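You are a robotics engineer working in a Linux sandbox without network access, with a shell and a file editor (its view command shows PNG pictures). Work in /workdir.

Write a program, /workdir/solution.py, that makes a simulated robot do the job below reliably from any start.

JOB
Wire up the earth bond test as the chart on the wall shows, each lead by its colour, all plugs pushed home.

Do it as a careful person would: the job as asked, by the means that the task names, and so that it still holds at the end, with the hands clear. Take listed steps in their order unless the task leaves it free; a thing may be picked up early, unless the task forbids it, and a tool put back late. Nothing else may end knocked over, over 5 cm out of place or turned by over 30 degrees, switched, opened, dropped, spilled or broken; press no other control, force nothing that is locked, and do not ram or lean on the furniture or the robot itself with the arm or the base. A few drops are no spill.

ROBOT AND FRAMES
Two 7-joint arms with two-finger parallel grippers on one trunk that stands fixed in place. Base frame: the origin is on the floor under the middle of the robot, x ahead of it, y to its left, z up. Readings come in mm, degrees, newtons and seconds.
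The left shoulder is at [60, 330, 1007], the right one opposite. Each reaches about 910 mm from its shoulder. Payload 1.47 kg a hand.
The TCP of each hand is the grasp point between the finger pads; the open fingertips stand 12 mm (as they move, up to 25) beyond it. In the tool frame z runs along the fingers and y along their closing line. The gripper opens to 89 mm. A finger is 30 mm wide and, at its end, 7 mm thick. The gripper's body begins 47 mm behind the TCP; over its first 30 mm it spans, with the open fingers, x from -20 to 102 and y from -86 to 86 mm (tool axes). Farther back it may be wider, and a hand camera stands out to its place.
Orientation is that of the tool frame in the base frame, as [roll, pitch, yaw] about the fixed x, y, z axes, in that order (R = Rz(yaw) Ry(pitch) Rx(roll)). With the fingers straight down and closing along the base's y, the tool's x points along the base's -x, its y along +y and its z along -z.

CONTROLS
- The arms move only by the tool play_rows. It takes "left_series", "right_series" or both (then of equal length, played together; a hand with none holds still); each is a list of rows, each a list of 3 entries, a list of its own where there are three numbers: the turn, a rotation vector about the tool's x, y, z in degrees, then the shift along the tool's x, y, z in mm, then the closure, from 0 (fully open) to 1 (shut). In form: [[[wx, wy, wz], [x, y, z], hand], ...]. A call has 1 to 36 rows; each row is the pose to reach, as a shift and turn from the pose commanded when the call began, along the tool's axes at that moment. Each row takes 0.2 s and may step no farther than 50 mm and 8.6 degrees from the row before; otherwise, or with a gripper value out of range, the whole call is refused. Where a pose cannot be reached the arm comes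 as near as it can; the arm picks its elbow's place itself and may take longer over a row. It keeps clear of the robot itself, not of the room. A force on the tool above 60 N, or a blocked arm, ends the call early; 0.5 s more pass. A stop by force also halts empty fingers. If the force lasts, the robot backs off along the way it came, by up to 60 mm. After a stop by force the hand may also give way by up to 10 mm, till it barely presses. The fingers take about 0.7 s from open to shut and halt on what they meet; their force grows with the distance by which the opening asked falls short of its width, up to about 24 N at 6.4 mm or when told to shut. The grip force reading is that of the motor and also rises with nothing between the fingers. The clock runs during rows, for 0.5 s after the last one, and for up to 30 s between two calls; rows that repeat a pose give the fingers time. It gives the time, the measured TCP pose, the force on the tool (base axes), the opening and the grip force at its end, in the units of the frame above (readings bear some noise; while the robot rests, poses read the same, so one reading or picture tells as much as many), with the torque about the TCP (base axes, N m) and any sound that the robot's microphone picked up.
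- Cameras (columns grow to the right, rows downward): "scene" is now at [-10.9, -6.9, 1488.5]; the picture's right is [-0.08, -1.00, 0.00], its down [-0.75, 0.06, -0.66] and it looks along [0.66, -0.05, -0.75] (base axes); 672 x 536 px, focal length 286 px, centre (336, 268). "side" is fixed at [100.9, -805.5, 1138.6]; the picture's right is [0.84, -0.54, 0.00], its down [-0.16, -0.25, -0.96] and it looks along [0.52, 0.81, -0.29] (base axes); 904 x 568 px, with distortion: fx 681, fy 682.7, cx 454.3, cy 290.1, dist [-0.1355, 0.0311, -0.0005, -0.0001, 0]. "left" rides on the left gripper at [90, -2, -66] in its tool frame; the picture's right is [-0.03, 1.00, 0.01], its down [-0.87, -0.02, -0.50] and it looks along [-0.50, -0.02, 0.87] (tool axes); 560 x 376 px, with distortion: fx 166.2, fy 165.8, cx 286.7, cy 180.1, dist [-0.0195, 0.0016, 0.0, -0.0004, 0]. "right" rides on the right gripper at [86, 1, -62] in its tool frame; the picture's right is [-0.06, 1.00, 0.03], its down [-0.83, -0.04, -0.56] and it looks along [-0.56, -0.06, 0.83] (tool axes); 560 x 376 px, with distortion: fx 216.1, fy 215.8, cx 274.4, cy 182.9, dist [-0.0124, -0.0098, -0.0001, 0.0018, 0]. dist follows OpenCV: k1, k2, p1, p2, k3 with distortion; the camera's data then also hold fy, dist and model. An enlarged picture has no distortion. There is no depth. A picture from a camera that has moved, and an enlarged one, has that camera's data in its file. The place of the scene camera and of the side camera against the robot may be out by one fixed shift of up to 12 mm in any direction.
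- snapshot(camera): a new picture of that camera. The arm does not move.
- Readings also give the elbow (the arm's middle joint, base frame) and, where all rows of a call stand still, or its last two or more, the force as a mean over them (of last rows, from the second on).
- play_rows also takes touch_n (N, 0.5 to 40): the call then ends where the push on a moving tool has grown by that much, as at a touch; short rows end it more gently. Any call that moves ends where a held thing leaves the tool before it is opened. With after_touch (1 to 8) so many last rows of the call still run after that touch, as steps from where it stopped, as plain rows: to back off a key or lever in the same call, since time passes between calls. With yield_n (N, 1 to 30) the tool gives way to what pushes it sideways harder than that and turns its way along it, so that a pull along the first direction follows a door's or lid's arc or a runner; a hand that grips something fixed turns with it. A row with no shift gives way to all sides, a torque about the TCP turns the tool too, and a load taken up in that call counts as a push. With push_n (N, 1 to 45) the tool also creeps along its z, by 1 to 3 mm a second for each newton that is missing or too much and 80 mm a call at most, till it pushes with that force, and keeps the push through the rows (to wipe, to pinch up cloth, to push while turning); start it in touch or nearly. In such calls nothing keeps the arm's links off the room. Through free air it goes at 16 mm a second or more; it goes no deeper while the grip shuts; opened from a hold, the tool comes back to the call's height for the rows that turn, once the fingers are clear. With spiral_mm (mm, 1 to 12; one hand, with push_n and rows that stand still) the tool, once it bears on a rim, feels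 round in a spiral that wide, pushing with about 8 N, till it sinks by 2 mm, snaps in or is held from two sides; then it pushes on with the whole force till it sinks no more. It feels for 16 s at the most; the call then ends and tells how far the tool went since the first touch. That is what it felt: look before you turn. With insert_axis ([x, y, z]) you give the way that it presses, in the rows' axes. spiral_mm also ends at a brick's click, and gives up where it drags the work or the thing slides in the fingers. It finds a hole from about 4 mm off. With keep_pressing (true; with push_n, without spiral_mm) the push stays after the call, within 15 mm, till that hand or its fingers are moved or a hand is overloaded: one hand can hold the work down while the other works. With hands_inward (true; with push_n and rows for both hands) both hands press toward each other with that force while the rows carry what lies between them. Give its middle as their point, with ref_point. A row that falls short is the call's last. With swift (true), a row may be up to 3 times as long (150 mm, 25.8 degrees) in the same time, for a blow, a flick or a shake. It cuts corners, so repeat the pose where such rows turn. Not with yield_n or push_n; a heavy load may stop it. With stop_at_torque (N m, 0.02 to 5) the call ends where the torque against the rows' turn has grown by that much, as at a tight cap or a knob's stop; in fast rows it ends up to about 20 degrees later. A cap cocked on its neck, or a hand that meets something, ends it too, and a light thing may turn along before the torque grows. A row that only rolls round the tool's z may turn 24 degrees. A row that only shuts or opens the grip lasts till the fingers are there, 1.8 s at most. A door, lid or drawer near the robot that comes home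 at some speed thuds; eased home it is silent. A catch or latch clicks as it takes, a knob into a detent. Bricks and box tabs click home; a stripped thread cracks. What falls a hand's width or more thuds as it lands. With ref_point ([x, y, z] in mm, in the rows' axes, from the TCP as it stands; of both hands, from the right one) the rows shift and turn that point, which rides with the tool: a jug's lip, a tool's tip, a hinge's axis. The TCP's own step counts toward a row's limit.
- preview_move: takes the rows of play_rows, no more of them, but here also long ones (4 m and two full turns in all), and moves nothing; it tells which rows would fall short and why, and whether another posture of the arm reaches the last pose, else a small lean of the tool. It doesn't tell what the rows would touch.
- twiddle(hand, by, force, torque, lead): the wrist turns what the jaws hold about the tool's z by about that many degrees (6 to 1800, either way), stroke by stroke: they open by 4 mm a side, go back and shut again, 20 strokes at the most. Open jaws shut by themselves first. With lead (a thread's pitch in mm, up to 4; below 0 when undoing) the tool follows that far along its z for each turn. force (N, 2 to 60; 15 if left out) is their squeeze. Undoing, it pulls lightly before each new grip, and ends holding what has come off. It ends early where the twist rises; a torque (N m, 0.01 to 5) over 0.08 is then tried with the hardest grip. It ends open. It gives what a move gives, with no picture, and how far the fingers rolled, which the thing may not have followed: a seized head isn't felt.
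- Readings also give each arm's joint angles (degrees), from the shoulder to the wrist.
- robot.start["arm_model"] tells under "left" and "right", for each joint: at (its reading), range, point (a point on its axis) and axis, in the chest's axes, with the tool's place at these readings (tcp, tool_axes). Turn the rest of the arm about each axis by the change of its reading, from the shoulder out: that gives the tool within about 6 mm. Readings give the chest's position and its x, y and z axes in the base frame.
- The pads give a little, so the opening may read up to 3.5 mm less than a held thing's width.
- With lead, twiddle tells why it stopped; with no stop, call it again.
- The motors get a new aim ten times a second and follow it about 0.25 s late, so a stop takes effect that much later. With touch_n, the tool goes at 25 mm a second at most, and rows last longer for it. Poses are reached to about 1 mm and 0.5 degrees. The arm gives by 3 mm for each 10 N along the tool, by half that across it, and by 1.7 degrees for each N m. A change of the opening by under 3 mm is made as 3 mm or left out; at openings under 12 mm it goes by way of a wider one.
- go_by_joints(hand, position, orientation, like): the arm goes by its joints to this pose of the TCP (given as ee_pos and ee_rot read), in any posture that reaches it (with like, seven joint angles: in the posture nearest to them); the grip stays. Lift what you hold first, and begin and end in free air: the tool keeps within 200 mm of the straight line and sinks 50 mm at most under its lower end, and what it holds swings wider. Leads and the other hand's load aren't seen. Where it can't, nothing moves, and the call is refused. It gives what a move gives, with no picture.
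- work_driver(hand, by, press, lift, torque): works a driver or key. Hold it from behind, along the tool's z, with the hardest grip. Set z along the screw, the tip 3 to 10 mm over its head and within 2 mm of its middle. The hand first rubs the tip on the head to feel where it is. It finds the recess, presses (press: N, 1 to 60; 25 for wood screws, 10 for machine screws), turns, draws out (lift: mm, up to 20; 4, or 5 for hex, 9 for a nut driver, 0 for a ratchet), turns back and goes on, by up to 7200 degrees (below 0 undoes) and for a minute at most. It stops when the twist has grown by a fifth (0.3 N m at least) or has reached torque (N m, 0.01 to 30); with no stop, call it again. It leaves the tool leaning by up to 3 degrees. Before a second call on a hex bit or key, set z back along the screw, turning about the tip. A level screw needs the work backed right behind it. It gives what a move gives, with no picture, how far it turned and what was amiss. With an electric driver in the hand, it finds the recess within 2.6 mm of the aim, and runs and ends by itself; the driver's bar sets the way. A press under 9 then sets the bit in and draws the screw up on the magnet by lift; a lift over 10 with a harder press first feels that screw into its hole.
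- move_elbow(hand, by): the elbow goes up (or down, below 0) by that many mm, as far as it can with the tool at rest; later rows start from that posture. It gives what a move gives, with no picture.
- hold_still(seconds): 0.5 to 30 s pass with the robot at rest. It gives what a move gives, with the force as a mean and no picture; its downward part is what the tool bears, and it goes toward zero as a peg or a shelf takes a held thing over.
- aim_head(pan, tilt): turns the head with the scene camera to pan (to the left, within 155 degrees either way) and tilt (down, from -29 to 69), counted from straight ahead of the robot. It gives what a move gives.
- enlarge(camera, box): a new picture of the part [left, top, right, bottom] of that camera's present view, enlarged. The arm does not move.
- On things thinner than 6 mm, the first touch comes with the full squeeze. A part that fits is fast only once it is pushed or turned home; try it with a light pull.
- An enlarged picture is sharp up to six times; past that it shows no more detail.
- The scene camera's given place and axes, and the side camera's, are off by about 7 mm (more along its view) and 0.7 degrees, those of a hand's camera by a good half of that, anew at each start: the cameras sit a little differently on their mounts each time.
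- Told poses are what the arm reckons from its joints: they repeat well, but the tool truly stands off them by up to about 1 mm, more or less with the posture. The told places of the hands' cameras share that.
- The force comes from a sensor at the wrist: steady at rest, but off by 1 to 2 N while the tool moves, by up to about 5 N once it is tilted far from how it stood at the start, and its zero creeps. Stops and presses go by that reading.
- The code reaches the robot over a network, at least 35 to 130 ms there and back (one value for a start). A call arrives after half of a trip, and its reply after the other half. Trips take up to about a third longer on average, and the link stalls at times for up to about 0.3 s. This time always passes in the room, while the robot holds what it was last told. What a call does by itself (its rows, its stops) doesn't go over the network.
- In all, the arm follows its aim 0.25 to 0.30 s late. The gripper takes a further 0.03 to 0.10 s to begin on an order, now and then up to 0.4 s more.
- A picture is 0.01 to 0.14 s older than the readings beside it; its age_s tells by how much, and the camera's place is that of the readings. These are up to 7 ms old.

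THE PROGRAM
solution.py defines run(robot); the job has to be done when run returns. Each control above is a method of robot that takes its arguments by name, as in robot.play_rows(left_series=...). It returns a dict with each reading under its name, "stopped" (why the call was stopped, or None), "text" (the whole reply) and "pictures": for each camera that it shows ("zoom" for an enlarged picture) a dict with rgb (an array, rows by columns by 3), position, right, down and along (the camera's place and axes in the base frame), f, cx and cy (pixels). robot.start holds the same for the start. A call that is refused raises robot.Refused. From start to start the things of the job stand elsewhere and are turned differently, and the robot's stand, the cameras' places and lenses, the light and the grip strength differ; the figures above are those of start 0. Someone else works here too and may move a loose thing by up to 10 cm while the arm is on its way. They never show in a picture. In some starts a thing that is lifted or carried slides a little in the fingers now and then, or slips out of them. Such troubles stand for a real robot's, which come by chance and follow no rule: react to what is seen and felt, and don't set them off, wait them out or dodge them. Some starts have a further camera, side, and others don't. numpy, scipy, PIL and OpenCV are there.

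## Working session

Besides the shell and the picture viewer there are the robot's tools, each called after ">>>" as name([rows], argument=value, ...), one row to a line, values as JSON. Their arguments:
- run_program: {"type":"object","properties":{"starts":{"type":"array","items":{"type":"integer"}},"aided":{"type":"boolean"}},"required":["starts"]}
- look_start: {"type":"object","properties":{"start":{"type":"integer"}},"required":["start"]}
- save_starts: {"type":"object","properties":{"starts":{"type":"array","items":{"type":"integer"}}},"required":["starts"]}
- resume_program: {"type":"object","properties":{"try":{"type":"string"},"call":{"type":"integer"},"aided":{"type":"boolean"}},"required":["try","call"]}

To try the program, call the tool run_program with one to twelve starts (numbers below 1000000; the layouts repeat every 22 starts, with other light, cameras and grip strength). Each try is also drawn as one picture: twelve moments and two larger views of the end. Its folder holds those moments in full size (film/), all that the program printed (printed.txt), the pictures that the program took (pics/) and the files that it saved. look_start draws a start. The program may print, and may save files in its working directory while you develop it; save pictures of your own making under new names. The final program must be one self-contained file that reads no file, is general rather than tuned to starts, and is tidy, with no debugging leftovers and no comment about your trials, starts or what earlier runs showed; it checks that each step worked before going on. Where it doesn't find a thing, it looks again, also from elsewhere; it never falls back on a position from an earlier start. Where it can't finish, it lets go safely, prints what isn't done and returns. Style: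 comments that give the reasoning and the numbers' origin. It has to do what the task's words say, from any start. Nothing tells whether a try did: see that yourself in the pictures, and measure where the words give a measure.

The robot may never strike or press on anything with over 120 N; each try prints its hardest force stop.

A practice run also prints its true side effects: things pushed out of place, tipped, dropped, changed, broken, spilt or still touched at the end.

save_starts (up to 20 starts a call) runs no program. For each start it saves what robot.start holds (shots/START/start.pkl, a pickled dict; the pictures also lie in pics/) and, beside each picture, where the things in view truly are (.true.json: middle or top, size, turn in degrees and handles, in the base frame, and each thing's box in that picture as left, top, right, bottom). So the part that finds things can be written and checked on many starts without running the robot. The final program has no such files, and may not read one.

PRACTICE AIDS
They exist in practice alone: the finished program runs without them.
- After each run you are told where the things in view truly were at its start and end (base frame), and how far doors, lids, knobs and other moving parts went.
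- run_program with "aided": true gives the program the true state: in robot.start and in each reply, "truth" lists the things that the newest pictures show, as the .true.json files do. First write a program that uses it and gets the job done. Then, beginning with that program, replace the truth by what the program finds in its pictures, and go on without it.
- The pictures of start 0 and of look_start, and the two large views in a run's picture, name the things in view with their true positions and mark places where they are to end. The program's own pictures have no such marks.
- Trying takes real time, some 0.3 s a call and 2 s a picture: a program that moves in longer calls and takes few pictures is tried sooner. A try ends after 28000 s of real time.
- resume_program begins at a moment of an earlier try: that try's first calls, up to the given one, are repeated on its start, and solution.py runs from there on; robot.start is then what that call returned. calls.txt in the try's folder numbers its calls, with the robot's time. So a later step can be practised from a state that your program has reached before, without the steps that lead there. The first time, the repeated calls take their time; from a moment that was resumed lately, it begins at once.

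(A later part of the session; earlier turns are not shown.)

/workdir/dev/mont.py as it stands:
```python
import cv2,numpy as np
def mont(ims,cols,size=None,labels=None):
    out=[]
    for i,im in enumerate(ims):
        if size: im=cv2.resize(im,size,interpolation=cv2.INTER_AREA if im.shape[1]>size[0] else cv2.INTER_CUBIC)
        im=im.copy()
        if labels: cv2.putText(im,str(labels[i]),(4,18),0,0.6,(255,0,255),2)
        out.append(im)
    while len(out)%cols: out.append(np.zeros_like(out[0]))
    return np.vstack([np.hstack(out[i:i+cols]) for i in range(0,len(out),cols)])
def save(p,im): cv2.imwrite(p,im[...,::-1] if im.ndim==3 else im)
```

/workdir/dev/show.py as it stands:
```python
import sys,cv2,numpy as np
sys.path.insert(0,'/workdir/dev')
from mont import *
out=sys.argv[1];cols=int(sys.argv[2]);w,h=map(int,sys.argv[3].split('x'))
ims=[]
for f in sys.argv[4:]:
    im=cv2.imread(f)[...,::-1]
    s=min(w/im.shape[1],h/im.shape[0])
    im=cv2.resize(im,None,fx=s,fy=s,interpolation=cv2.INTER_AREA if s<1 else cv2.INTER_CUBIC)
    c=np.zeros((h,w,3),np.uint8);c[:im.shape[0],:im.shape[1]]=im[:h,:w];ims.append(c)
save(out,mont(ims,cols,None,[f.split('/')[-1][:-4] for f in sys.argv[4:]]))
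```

View /workdir/view/a.png

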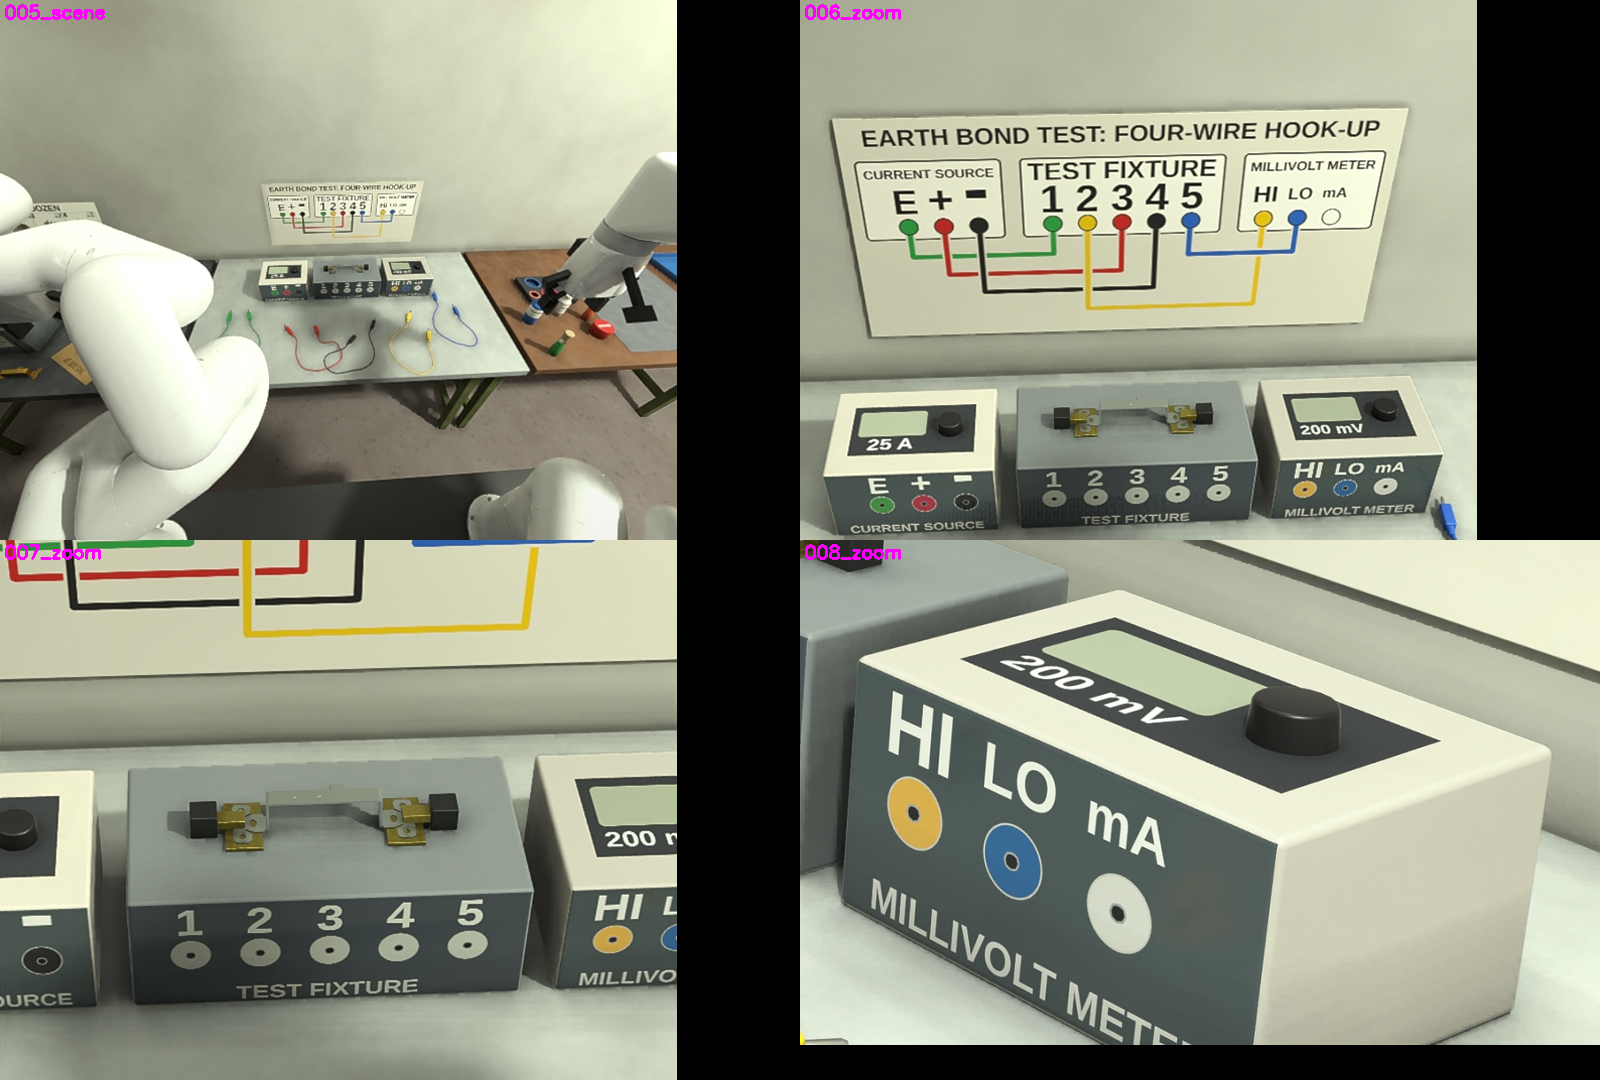

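View /workdir/view/b.png

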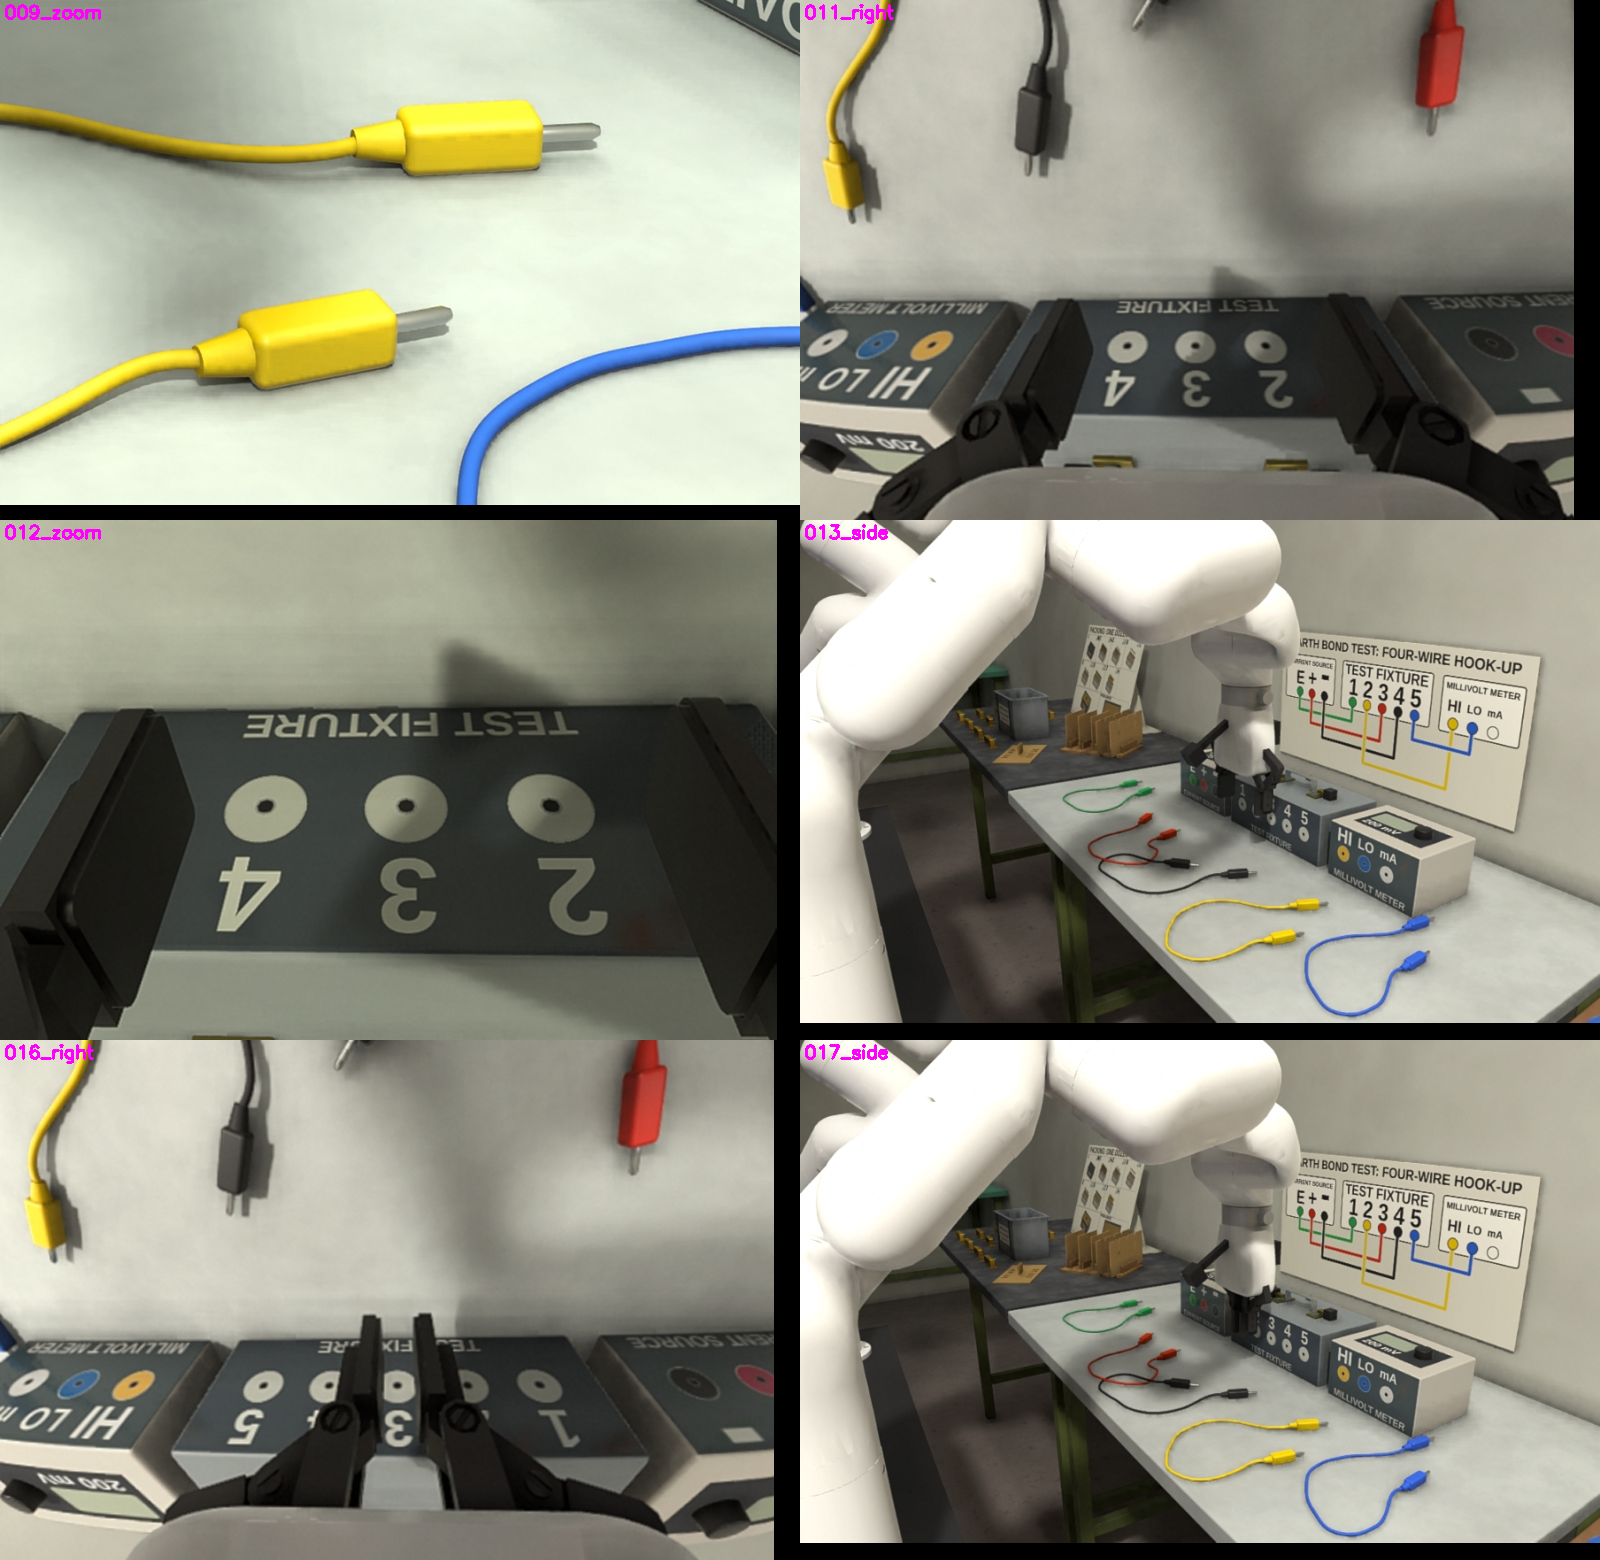

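```bash
cd /workdir; cat > dev/lib.py <<'E'
import json,cv2,pickle,numpy as np,sys,glob
sys.path.insert(0,'/workdir/dev')
from mont import *
np.set_printoptions(precision=2,suppress=True,linewidth=180)
def load(p):
    p=p[:-4] if p.endswith('.png') else p
    d=json.load(open(p+'.json'))
    for k in ('position','right','down','along','dist'):
        if k in d: d[k]=np.array(d[k],float)
    d['rgb']=cv2.imread(p+'.png')[...,::-1].copy()
    return d
def ray(p,u,v):
    d=p['right']*(u-p['cx'])/p['f']+p['down']*(v-p['cy'])/p.get('fy',p['f'])+p['along']
    return d/np.linalg.norm(d)
def tri(obs):
    A=np.zeros((3,3));b=np.zeros(3)
    for o,d in obs:
        M=np.eye(3)-np.outer(d,d);A+=M;b+=M@o
    x=np.linalg.solve(A,b)
    return x,[np.linalg.norm(np.cross(x-o,d)) for o,d in obs]
E
python3 - <<'E'
import sys;sys.path.insert(0,'dev')
from lib import *
R='runs/003_start0/pics/'
a=load(R+'006_zoom');s=536/540
pts=[(882,505),(924,503),(966,502),(1054,499),(1096,497),(1137,495),(1177,494),(1218,492),(1305,489),(1345,487),(1385,486)]
rs=[ray(a,(u-800)*s,v*s) for u,v in pts]
b=load(R+'008_zoom');s2=b['rgb'].shape[1]/800
for r,(u,v) in zip(rs[8:],[(913,813),(1011,861),(1118,913)]):
    print(tri([(a['position'],r),(b['position'],ray(b,(u-800)*s2,(v-540)*s2))]))
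c=load(R+'012_zoom');s3=376/520
print(c['rgb'].shape,b['rgb'].shape)
for r,(u,v) in zip(rs[4:7],[(551,805),(406,806),(265,806)]):
    d=ray(c,u*s3,(v-520)*s3)
    print(c['position']+d*(783-c['position'][2])/d[2])
P=np.array([a['position']+r*(783-a['position'][2])/r[2] for r in rs]);print(P,np.linalg.norm(np.diff(P,axis=0),axis=1))
e=load(R+'009_zoom');s4=904/800
Q=[]
for u,v in [(600,130),(540,134),(400,141),(354,146)]:
    d=ray(e,u*s4,v*s4);Q.append(e['position']+d*(749-e['position'][2])/d[2])
print(np.array(Q),np.linalg.norm(np.diff(Q,axis=0),axis=1))
for s in range(12):
    d=pickle.load(open(f'shots/{s}/start.pkl','rb'))
    from scipy.spatial.transform import Rotation as Ro
    for h in ('left','right'):
        p=d['pictures'][h];Rm=Ro.from_euler('xyz',d[h+'_ee_rot'],degrees=True).as_matrix()
        print(s,h,Rm.T@(p['position']-d[h+'_ee_pos']),Rm.T@p['along'],Rm.T@p['right'],p['f'],p['cx'],p['cy'],p.get('dist'),p.get('model'))
E
```

```text
(array([ 690.91, -252.25,  780.66]), [np.float64(4.401056733142702), np.float64(4.401056733142469)])
(array([ 690.94, -292.46,  780.46]), [np.float64(4.281257880249116), np.float64(4.281257880249054)])
(array([ 690.57, -332.9 ,  780.02]), [np.float64(4.71168042396697), np.float64(4.711680423966985)])
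(375, 560, 3) (571, 904, 3)
[691.45 -42.62 783.  ]
[691.02 -81.38 783.  ]
[ 690.18 -120.01  783.  ]
[[ 689.5   163.1   783.  ]
 [ 689.39  122.78  783.  ]
 [ 687.94   82.25  783.  ]
 [ 686.11   -2.97  783.  ]
 [ 686.    -43.87  783.  ]
 [ 685.95  -83.96  783.  ]
 [ 684.62 -123.08  783.  ]
 [ 684.57 -163.45  783.  ]
 [ 682.78 -249.31  783.  ]
 [ 682.79 -289.17  783.  ]
 [ 681.44 -328.82  783.  ]] [40.32 40.55 85.24 40.9  40.09 39.14 40.38 85.88 39.86 39.67]
[[ 620.8  -303.18  749.  ]
 [ 608.75 -297.52  749.  ]
 [ 581.5  -283.66  749.  ]
 [ 571.83 -280.01  749.  ]] [13.31 30.58 10.33]
0 left [ 90.2  -3.3 -66.4] [-0.5  -0.02  0.87] [-0.03  1.    0.01] 166.2 286.7 180.1 [-0.02  0.    0.   -0.    0.  ] radial
0 right [ 85.6   0.9 -62.1] [-0.56 -0.06  0.83] [-0.06  1.    0.03] 216.1 274.4 182.9 [-0.01 -0.01 -0.    0.    0.  ] radial
1 left [ 89.8    2.22 -66.7 ] [-0.52 -0.01  0.85] [0.08 0.99 0.06] 188.7 278.7 188.7 [-0.03 -0.    0.   -0.    0.  ] radial
1 right [ 92.28  -0.   -66.26] [-0.49 -0.04  0.87] [-0.03  1.    0.03] 162.4 273.2 189.0 [-0.05  0.01 -0.   -0.    0.  ] radial
2 left [ 87.9    2.65 -65.2 ] [-0.47 -0.04  0.88] [0.01 1.   0.05] 174.3 277.1 188.0 [-0.04  0.02  0.   -0.    0.  ] radial
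2 right [ 94.12  -0.46 -66.84] [-0.49  0.05  0.87] [-0.02  1.   -0.07] 188.5 267.1 188.6 [ 0.02 -0.01 -0.   -0.    0.  ] radial
3 left [ 85.98  -6.1  -65.3 ] [-0.48  0.05  0.87] [ 0.08  1.   -0.02] 163.8 283.3 199.3 [-0.03  0.02 -0.    0.    0.  ] radial
3 right [ 86.61  -0.1  -61.65] [-0.45  0.03  0.89] [ 0.01  1.   -0.03] 150.3 276.1 194.6 [-0.01  0.   -0.   -0.    0.  ] radial
4 left [ 93.09  -3.88 -66.29] [-0.51  0.07  0.86] [ 0.02  1.   -0.07] 158.3 269.1 190.0 [-0.05  0.01  0.   -0.    0.  ] radial
4 right [ 91.8    1.65 -64.4 ] [-0.56 -0.05  0.83] [-0.02  1.    0.05] 154.6 263.3 195.5 [ 0.03  0.01 -0.    0.    0.  ] radial
5 left [ 84.49   2.69 -62.1 ] [-0.56 -0.04  0.83] [0.06 0.99 0.09] 187.0 273.9 176.9 [ 0.02  0.   -0.    0.    0.  ] radial
5 right [ 85.     0.75 -62.8 ] [-0.58  0.03  0.81] [-0.01  1.   -0.04] 167.6 288.2 193.9 [-0.03  0.01  0.   -0.    0.  ] radial
6 left [ 94.1   3.7 -66.5] [-0.45 -0.07  0.89] [0.01 1.   0.08] 170.0 292.8 185.2 [ 0.02 -0.    0.    0.    0.  ] radial
6 right [ 86.29  -5.5  -63.95] [-0.56 -0.04  0.83] [0.01 1.   0.05] 248.2 278.7 191.5 [ 0.01 -0.02  0.   -0.    0.  ] radial
7 left [ 87.9    0.25 -63.4 ] [-0.46  0.05  0.88] [0.11 0.99 0.01] 147.2 288.9 187.9 [ 0.02  0.   -0.    0.    0.  ] radial
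7 right [ 86.71   0.2  -64.55] [-0.53  0.04  0.85] [-0.06  0.99 -0.09] 159.0 277.9 191.4 [-0.03  0.01 -0.    0.    0.  ] radial
8 left [ 85.51   4.   -62.95] [-0.46 -0.05  0.89] [0.04 1.   0.07] 176.4 276.7 190.5 [ 0.01 -0.01  0.    0.    0.  ] radial
8 right [ 95.4  -0.3 -65.4] [-0.48  0.06  0.87] [0.12 0.99 0.  ] 241.4 287.7 187.1 [-0.04 -0.01 -0.    0.    0.  ] radial
9 left [ 96.7    2.07 -67.6 ] [-0.48  0.05  0.88] [-0.06  0.99 -0.09] 188.3 295.6 189.8 [-0.01 -0.   -0.    0.    0.  ] radial
9 right [ 90.1   -2.02 -66.9 ] [-0.46 -0.02  0.89] [0.07 1.   0.06] 177.9 287.8 186.7 [-0.01 -0.   -0.   -0.    0.  ] radial
10 left [ 89.51  -4.14 -62.4 ] [-0.51 -0.04  0.86] [-0.02  1.    0.03] 164.9 285.5 177.0 [ 0. -0.  0. -0.  0.] radial
10 right [ 91.5   3.7 -61.3] [-0.45  0.04  0.89] [-0.    1.   -0.04] 150.5 288.5 190.0 [0.02 0.   0.   0.   0.  ] radial
11 left [ 85.5  -1.6 -63.4] [-0.48 -0.02  0.87] [0.08 0.99 0.07] 192.2 277.2 182.8 [-0.03  0.    0.   -0.    0.  ] radial
11 right [ 92.9    0.24 -66.7 ] [-0.57 -0.07  0.82] [-0.07  1.    0.04] 166.1 286.3 188.3 [ 0.    0.01 -0.   -0.    0.  ] radial
```

```bash
cd /workdir; mkdir -p src exp; cat > exp/base.py <<'E'
import numpy as np, pickle
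from scipy.spatial.transform import Rotation
np.set_printoptions(precision=2,suppress=True,linewidth=200)
def pose(p,R):
    T=np.eye(4);T[:3,:3]=R;T[:3,3]=p;return T
def rot(ax,deg): return Rotation.from_euler(ax,deg,degrees=True).as_matrix()
DOWN=np.diag([-1.,1,-1])
def hand_pose(p,yaw=0,lean=0,roll=0):
    return pose(p,rot('z',yaw)@rot('x',roll)@rot('y',-lean)@DOWN)
class Arm:
    def __init__(s,robot,side):
        s.robot=robot;s.side=side;s.read(robot.start);s.cmd=s.T.copy();s.closure=1-s.gap/89 if s.r[side+'_grasp_force']<5 else 1.0
    def read(s,r):
        s.r=r;h=s.side
        s.T=pose(r[h+'_ee_pos'],Rotation.from_euler('xyz',r[h+'_ee_rot'],degrees=True).as_matrix())
        s.gap=r[h+'_finger_gap'];s.F=np.array(r[h+'_force']);s.q=np.array(r[h+'_joint angles'])
    def show(s,tag=''):
        r=s.r
        e=np.linalg.inv(s.cmd)@s.T
        extra=[l for l in r['text'].split('\n') if not l.startswith(('left_','right_','chest','head','time')) and 'joints allow' not in l]
        print(tag,s.side[0],'t',r['time'],s.T[:3,3],'err',s.T[:3,3]-s.cmd[:3,3],Rotation.from_matrix(e[:3,:3]).as_rotvec(degrees=True),'F',s.F,'gap',s.gap,r[s.side+'_grasp_force'],'q',s.q.round(0),r['stopped'],extra)
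    def move(s,*Ts,gap=None,step=40,turn=7.5,rest=0,tag='',**kw):
        if gap is not None: s.closure=float(np.clip(1-gap/89,0,1))
        seq=[];A=s.cmd
        for B in Ts:
            w=Rotation.from_matrix(A[:3,:3].T@B[:3,:3]).as_rotvec();d=B[:3,3]-A[:3,3]
            n=int(max(1,np.ceil(np.linalg.norm(d)/step),np.ceil(np.degrees(np.linalg.norm(w))/turn)))
            seq+=[pose(A[:3,3]+d*k/n,A[:3,:3]@Rotation.from_rotvec(w*k/n).as_matrix()) for k in range(1,n+1)]
            A=B
        seq+=[A]*(rest if seq else max(rest,1))
        while seq:
            part,seq=seq[:36],seq[36:]
            rows=[]
            for T in part:
                e=np.linalg.inv(s.cmd)@T
                rows.append([Rotation.from_matrix(e[:3,:3]).as_rotvec(degrees=True).tolist(),e[:3,3].tolist(),s.closure])
            s.read(s.robot.play_rows(**{s.side+'_series':rows},**kw))
            s.cmd=part[-1].copy();s.show(tag)
            if s.r['stopped'] or 'push_n' in kw: s.cmd=s.T.copy();break
def shifted(T,d):
    T=T.copy();T[:3,3]+=d;return T
E
cat exp/base.py - > solution.py <<'E'
def run(robot):
    R=Arm(robot,'right');L=Arm(robot,'left')
    L.move(hand_pose([380,480,1080],30),tag='park')
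    for gap in (89,50,30,20,12.5):
        R.move(hand_pose([630,-80,775]),gap=gap,tag='above',rest=3)
        R.move(hand_pose([630,-80,745]),step=1.5,touch_n=3,tag='touch')
        R.move(shifted(R.cmd,[0,0,10]),tag='up',rest=2)
        R.cmd=R.T.copy()
        robot.enlarge(camera='right',box=[140,150,420,338])
    R.move(hand_pose([630,-80,775],0,10),gap=20,tag='above',rest=3)
    R.move(hand_pose([630,-80,745],0,10),step=1.5,touch_n=3,tag='touch')
    R.move(shifted(R.cmd,[0,0,30]),tag='up',rest=2);R.cmd=R.T.copy()
    for p,yaw,lean,roll in [([620,-80,840],0,10,0),([620,-200,850],0,10,0),([620,-290,840],0,10,0),([620,-150,840],-30,10,0),([600,-100,860],0,35,0),([600,-100,860],0,15,25),([600,-200,860],0,15,-25),([620,50,840],10,10,0)]:
        R.move(hand_pose(p,yaw,lean,roll),gap=89,tag='view')
        R.read(robot.hold_still(seconds=0.5));R.show('  held')
        robot.enlarge(camera='right',box=[90,90,470,345])
    R.move(hand_pose([600,-400,880],0,10),tag='yawtest')
    for y in (10,20,30,40):
        R.move(hand_pose([600,-400,880],y,10),tag='yawtest')
    R.cmd=R.T.copy()
    R.read(robot.move_elbow(hand='right',by=-100));R.show('elbow')
    R.move(hand_pose([620,-300,880],0,10),tag='back')
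E
```

```text
(no output)
```

>>> run_program(starts=[0])

```text
start 0: the program ran to its end; ended at 70 s after 55 calls; force stops 0; side effects: none; picture: runs/004_start0/film.png
truly, at the start (base frame, mm): green lead middle [530.0, 266.0, 745.0]; green plug middle [632.0, 310.0, 749.0], turned -88.0 degrees; green plug middle [634.0, 247.0, 749.0], turned -73.0 degrees; red lead middle [477.0, 22.0, 747.0]; red plug middle [566.0, 113.0, 749.0], turned -55.0 degrees; red plug middle [564.0, 25.0, 749.0], turned -76.0 degrees; black lead middle [462.0, -78.0, 746.0]; black plug middle [522.0, -85.0, 749.0], turned -133.0 degrees; black plug middle [576.0, -158.0, 749.0], turned -114.0 degrees; yellow lead middle [469.0, -253.0, 745.0]; yellow plug middle [600.0, -282.0, 749.0], turned -116.0 degrees; yellow plug middle [522.0, -324.0, 749.0], turned -104.0 degrees; blue lead middle [547.0, -410.0, 745.0]; blue plug middle [683.0, -395.0, 749.0], turned -96.0 degrees; blue plug middle [615.0, -445.0, 749.0], turned -86.0 degrees
truly, at the end (base frame, mm): green lead middle [530.0, 266.0, 745.0]; green plug middle [632.0, 310.0, 749.0], turned -88.0 degrees; green plug middle [634.0, 247.0, 749.0], turned -73.0 degrees; red lead middle [477.0, 22.0, 747.0]; red plug middle [566.0, 113.0, 749.0], turned -55.0 degrees; red plug middle [564.0, 25.0, 749.0], turned -76.0 degrees; black lead middle [462.0, -78.0, 746.0]; black plug middle [522.0, -85.0, 749.0], turned -133.0 degrees; black plug middle [576.0, -158.0, 749.0], turned -114.0 degrees; yellow lead middle [469.0, -253.0, 745.0]; yellow plug middle [600.0, -282.0, 749.0], turned -116.0 degrees; yellow plug middle [522.0, -324.0, 749.0], turned -104.0 degrees; blue lead middle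 [547.0, -410.0, 745.0]; blue plug middle [683.0, -395.0, 749.0], turned -96.0 degrees; blue plug middle [615.0, -445.0, 749.0], turned -86.0 degrees; cleaner bottle middle [563.0, -671.0, 797.0], turned -125.0 degrees
9.    9. -108.] None []
  held r t 49.4 [600.9 -99.8 860.4] err [0.9 0.2 0.4] [ 0.16 -0.2   0.08] F [-0.1  0.2  0.1] gap 88.8 0.0 q [  44.   19.  -23.  124.  -49.    9. -108.] None []
view r t 51.1 [600.6 -99.8 860.6] err [0.6 0.2 0.6] [-0.12 -0.05  0.02] F [0. 0. 0.] gap 88.8 0.0 q [ -21.   24.   42.  122.    9.   18. -169.] None []
  held r t 52.2 [600.1 -99.5 859.8] err [ 0.1  0.5 -0.2] [-0.04 -0.   -0.07] F [-0.1  0.3  0. ] gap 88.8 0.0 q [ -21.   25.   42.  122.    9.   18. -169.] None []
view r t 54.2 [ 600.5 -200.4  860.7] err [ 0.5 -0.4  0.7] [-0.11 -0.01  0.29] F [-0.2  0.1  0.4] gap 88.8 0.1 q [  10.   22.   14.  111.  -44.   52. -131.] None []
  held r t 55.3 [ 600.1 -200.2  860. ] err [ 0.1 -0.2  0. ] [-0.03  0.13  0.11] F [-0.3  0.5 -0.1] gap 88.8 0.2 q [  10.   22.   14.  111.  -44.   52. -131.] None []
view r t 57.3 [620.6  50.1 840.1] err [0.6 0.1 0.1] [ 0.02 -0.1   0.1 ] F [ 0.3 -0.1  0.1] gap 88.8 0.1 q [  16.   45.   26.   80.  -29.   52. -139.] None []
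  held r t 58.3 [620.3  50.1 840.2] err [0.3 0.1 0.2] [-0.08 -0.2   0.1 ] F [-0.1  0.1 -0.1] gap 88.8 0.1 q [  16.   45.   26.   80.  -29.   52. -139.] None []
yawtest r t 62.1 [ 599.2 -399.   879.6] err [-0.8  1.  -0.4] [-0.1 -0.1 -0. ] F [0.3 0.4 0. ] gap 88.8 0.1 q [ -50.   18.   44.  118.  -18.   40. -176.] None []
yawtest r t 63.3 [ 599.4 -399.1  879.4] err [-0.6  0.9 -0.6] [-0.28 -0.2   0.1 ] F [ 0.  -0.3 -0.1] gap 88.8 0.0 q [ -68.   29.   64.  116.  -33.   45. -176.] None []
yawtest r t 64.4 [ 599.7 -399.5  879.7] err [-0.3  0.5 -0.3] [-0.1 -0.3 -0. ] F [0. 0. 0.] gap 88.8 0.0 q [ -76.   46.   78.  114.  -51.   55. -176.] None []
yawtest r t 65.5 [ 599.6 -399.8  879.1] err [-0.4  0.2 -0.9] [-0.15 -0.3   0.29] F [ 0.1 -0.1 -0.1] gap 88.8 0.0 q [ -77.   77.   97.  110.  -76.   82. -175.] None []
yawtest r t 66.4 [ 598.3 -398.5  879. ] err [-1.7  1.5 -1. ] [ 1.55 -0.09  8.17] F [-0.2 -0.4  0. ] gap 88.8 0.0 q [ -71.   99.  111.  110.  -93.  102. -175.] None ['right hand out of reach, approached as far as the arm can: row 1 (row 1: joint 7 at its end (1 is at the shoulder); short by 2.0 mm and 3.0 degrees)']
elbow r t 67.3 [ 598.3 -398.   879. ] err [0.  0.5 0. ] [ 0.1  0.1 -0. ] F [0.  0.1 0.2] gap 88.8 0.0 q [ -71.   99.  111.  110.  -93.  102. -175.] None ['right hand out of reach, approached as far as the arm can: row 1']
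back r t 69.7 [ 619.7 -301.4  880.3] err [-0.3 -1.4  0.3] [0.15 0.2  0.3 ] F [ 0.  -0.1  0.1] gap 88.8 0.1 q [ -58.   95.  109.  108.  -96.  103. -132.] None []
```

```bash
cd /workdir; head -28 runs/004_start0/printed.txt | cut -c1-330; cd runs/004_start0/pics; python3 /workdir/dev/show.py /workdir/view/a.png 3 560x376 $(ls *zoom.png | sed -n '1p;3p;5p;6p;8p;9p;10p;11p;13p')
```

```text
park l t 3.4 [ 380.6  478.4 1079.9] err [ 0.6 -1.6 -0.1] [ 0.  -0.  -0.2] F [ 0.  -0.2 -0.1] gap 88.8 0.0 q [   4.  -27.  -22.  122.  -10.   83. -165.] None []
above r t 7.0 [629.9 -80.6 775. ] err [-0.1 -0.6  0. ] [ 0.  -0.  -0.1] F [0.1 0.4 0.1] gap 88.8 0.1 q [  46.   47.  -28.   88.   26.   52. -171.] None []
touch r t 10.6 [630.4 -79.9 755. ] err [ 0.4  0.1 10. ] [ 0.  -0.  -0.1] F [0.1 0.3 0.2] gap 88.8 0.1 q [  43.   48.  -25.   88.   24.   50. -170.] stopped in row 15 (right hand): the force on the tool changed by as much as was asked; the commanded pose now lies on the row's line, as far along as the tool got ["stopped in row 15
up r t 11.8 [629.7 -80.  764.7] err [-0.7 -0.1 -0.3] [ 0. -0.  0.] F [0.1 0.3 0. ] gap 88.8 0.1 q [  43.   47.  -25.   88.   24.   51. -170.] None []
above r t 13.2 [630.6 -80.3 775.7] err [ 0.6 -0.3  0.7] [ 0.  -0.  -0.1] F [ 0.1  0.  -0.1] gap 50.0 0.1 q [  43.   46.  -26.   88.   23.   52. -170.] None []
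touch r t 15.7 [630.4 -80.6 765.6] err [ 0.4 -0.6 20.6] [ 0.  -0.  -0.1] F [-0.1 -0.2  0.5] gap 50.0 0.2 q [  43.   47.  -25.   88.   23.   51. -170.] stopped in row 10 (right hand): the force on the tool changed by as much as was asked; the commanded pose now lies on the row's line, as far along as the tool got ["stopped in row
up r t 16.9 [630.8 -80.1 776. ] err [0.4 0.5 0.4] [ 0. -0.  0.] F [ 0.1  0.1 -0.2] gap 50.0 0.1 q [  43.   46.  -25.   87.   23.   52. -170.] None []
above r t 18.3 [629.9 -80.1 775.1] err [-0.1 -0.1  0.1] [ 0.  -0.  -0.1] F [ 0.1  0.  -0.1] gap 30.0 0.0 q [  43.   46.  -25.   88.   23.   52. -170.] None []
touch r t 20.2 [629.7 -80.3 767.7] err [-0.3 -0.3 22.7] [ 0.  -0.  -0.1] F [0.  0.  0.4] gap 30.0 0.2 q [  43.   46.  -25.   88.   23.   51. -170.] stopped in row 7 (right hand): the force on the tool changed by as much as was asked; the commanded pose now lies on the row's line, as far along as the tool got ["stopped in row 7 (
up r t 21.4 [629.6 -80.2 777.7] err [-0.1  0.1  0. ] [ 0. -0.  0.] F [ 0.2  0.2 -0.2] gap 30.0 0.1 q [  43.   45.  -25.   88.   22.   52. -169.] None []
above r t 22.9 [629.8 -80.2 775.4] err [-0.2 -0.2  0.4] [-0.  -0.   0.4] F [0.2 0.2 0. ] gap 19.9 0.2 q [  43.   46.  -25.   88.   22.   52. -169.] None []
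touch r t 24.8 [629.8 -80.  768. ] err [-0.2  0.  23. ] [-0.  -0.   0.4] F [0.1 0.1 0.4] gap 19.9 0.0 q [  42.   46.  -24.   88.   22.   51. -169.] stopped in row 7 (right hand): the force on the tool changed by as much as was asked; the commanded pose now lies on the row's line, as far along as the tool got ["stopped in row 7 (
up r t 26.0 [630.2 -79.6 778.1] err [0.4 0.4 0.1] [ 0. -0.  0.] F [0.1 0.1 0.1] gap 19.9 0.0 q [  43.   45.  -24.   88.   22.   52. -168.] None []
above r t 27.4 [629.9 -80.2 774.9] err [-0.1 -0.2 -0.1] [ 0.  -0.  -0.1] F [ 0.   0.  -0.2] gap 12.0 0.0 q [  42.   45.  -24.   88.   22.   52. -169.] None []
touch r t 29.5 [630.  -79.7 768.2] err [ 0.   0.3 23.2] [ 0.  -0.  -0.1] F [ 0.1 -0.1  0.4] gap 12.0 0.0 q [  42.   46.  -24.   88.   22.   51. -169.] stopped in row 8 (right hand): the force on the tool changed by as much as was asked; the commanded pose now lies on the row's line, as far along as the tool got ["stopped in row 
up r t 30.7 [629.6 -80.1 777.5] err [-0.4 -0.4 -0.7] [ 0. -0.  0.] F [ 0.2 -0.1 -0.4] gap 12.0 0.1 q [  42.   45.  -24.   88.   21.   52. -169.] None []
above r t 32.3 [630.1 -79.9 775.9] err [0.1 0.1 0.9] [ 0.17  0.2  -0.2 ] F [-0.2 -0.1  0. ] gap 19.9 0.0 q [  44.   40.  -21.   99.   16.   35. -164.] None []
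touch r t 34.0 [630.3 -79.8 770.4] err [ 0.3  0.2 25.4] [ 0.17  0.2  -0.2 ] F [ 0.  -0.1  0.2] gap 19.9 0.0 q [  43.   41.  -21.   99.   16.   34. -164.] stopped in row 6 (right hand): the force on the tool changed by as much as was asked; the commanded pose now lies on the row's line, as far along as the tool got ["stopped in r
up r t 35.2 [630.1 -80.2 800.4] err [-0.2 -0.4  0. ] [-0.1 -0.2  0. ] F [ 0.1  0.  -0.2] gap 19.9 0.1 q [  44.   37.  -22.  100.   14.   37. -164.] None []
view r t 36.2 [619.1 -80.9 839.7] err [-0.9 -0.9 -0.3] [ 0.25 -0.1   0.3 ] F [ 0.  -0.5 -0.1] gap 88.8 0.1 q [  45.   31.  -23.  102.   11.   41. -161.] None []
  held r t 37.2 [620.3 -80.  839.6] err [ 0.3  0.  -0.4] [ 0.15 -0.1   0.3 ] F [-0.1  0.  -0.1] gap 88.8 0.0 q [  45.   32.  -23.  101.   11.   41. -161.] None []
view r t 39.0 [ 619.7 -199.8  849.7] err [-0.3  0.2 -0.3] [ 0.02 -0.    0.1 ] F [ 0.3  0.6 -0.1] gap 88.8 0.1 q [  35.   23.  -23.  112.   10.   37. -173.] None []
  held r t 40.0 [ 619.8 -199.9  849.6] err [-0.2  0.1 -0.4] [ 0.02 -0.    0.1 ] F [-0.1  0.3  0.1] gap 88.8 0.1 q [  35.   23.  -23.  112.   10.   37. -173.] None []
view r t 42.1 [ 619.7 -289.5  839.7] err [-0.3  0.5 -0.3] [ 0.03 -0.    0.2 ] F [0.  0.  0.1] gap 88.8 0.1 q [   6.   20.   -2.  116.   -0.   34. -175.] None []
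  held r t 43.1 [ 619.6 -289.5  839.7] err [-0.4  0.5 -0.3] [ 0.03 -0.    0.2 ] F [0.  0.1 0.1] gap 88.8 0.0 q [   6.   20.   -2.  116.   -0.   34. -175.] None []
view r t 44.6 [ 619.6 -148.8  839.2] err [-0.4  1.2 -0.8] [0.07 0.1  0.39] F [-0.1  0.2  0.1] gap 88.8 0.2 q [  26.   27.   -6.  105.   -7.   42. -124.] None []
  held r t 45.7 [ 620.3 -148.8  839.5] err [ 0.3  1.2 -0.5] [ 0.03 -0.    0.2 ] F [-0.1  0.   0.2] gap 88.8 0.0 q [  26.   27.   -6.  105.   -7.   42. -125.] None []
view r t 48.3 [600.9 -99.7 860.5] err [0.9 0.3 0.5] [ 0.16 -0.2   0.08] F [-0.5  0.   0.2] gap 88.8 0.1 q [  44.   19.  -23.  124.  -49.    9. -108.] None []
```

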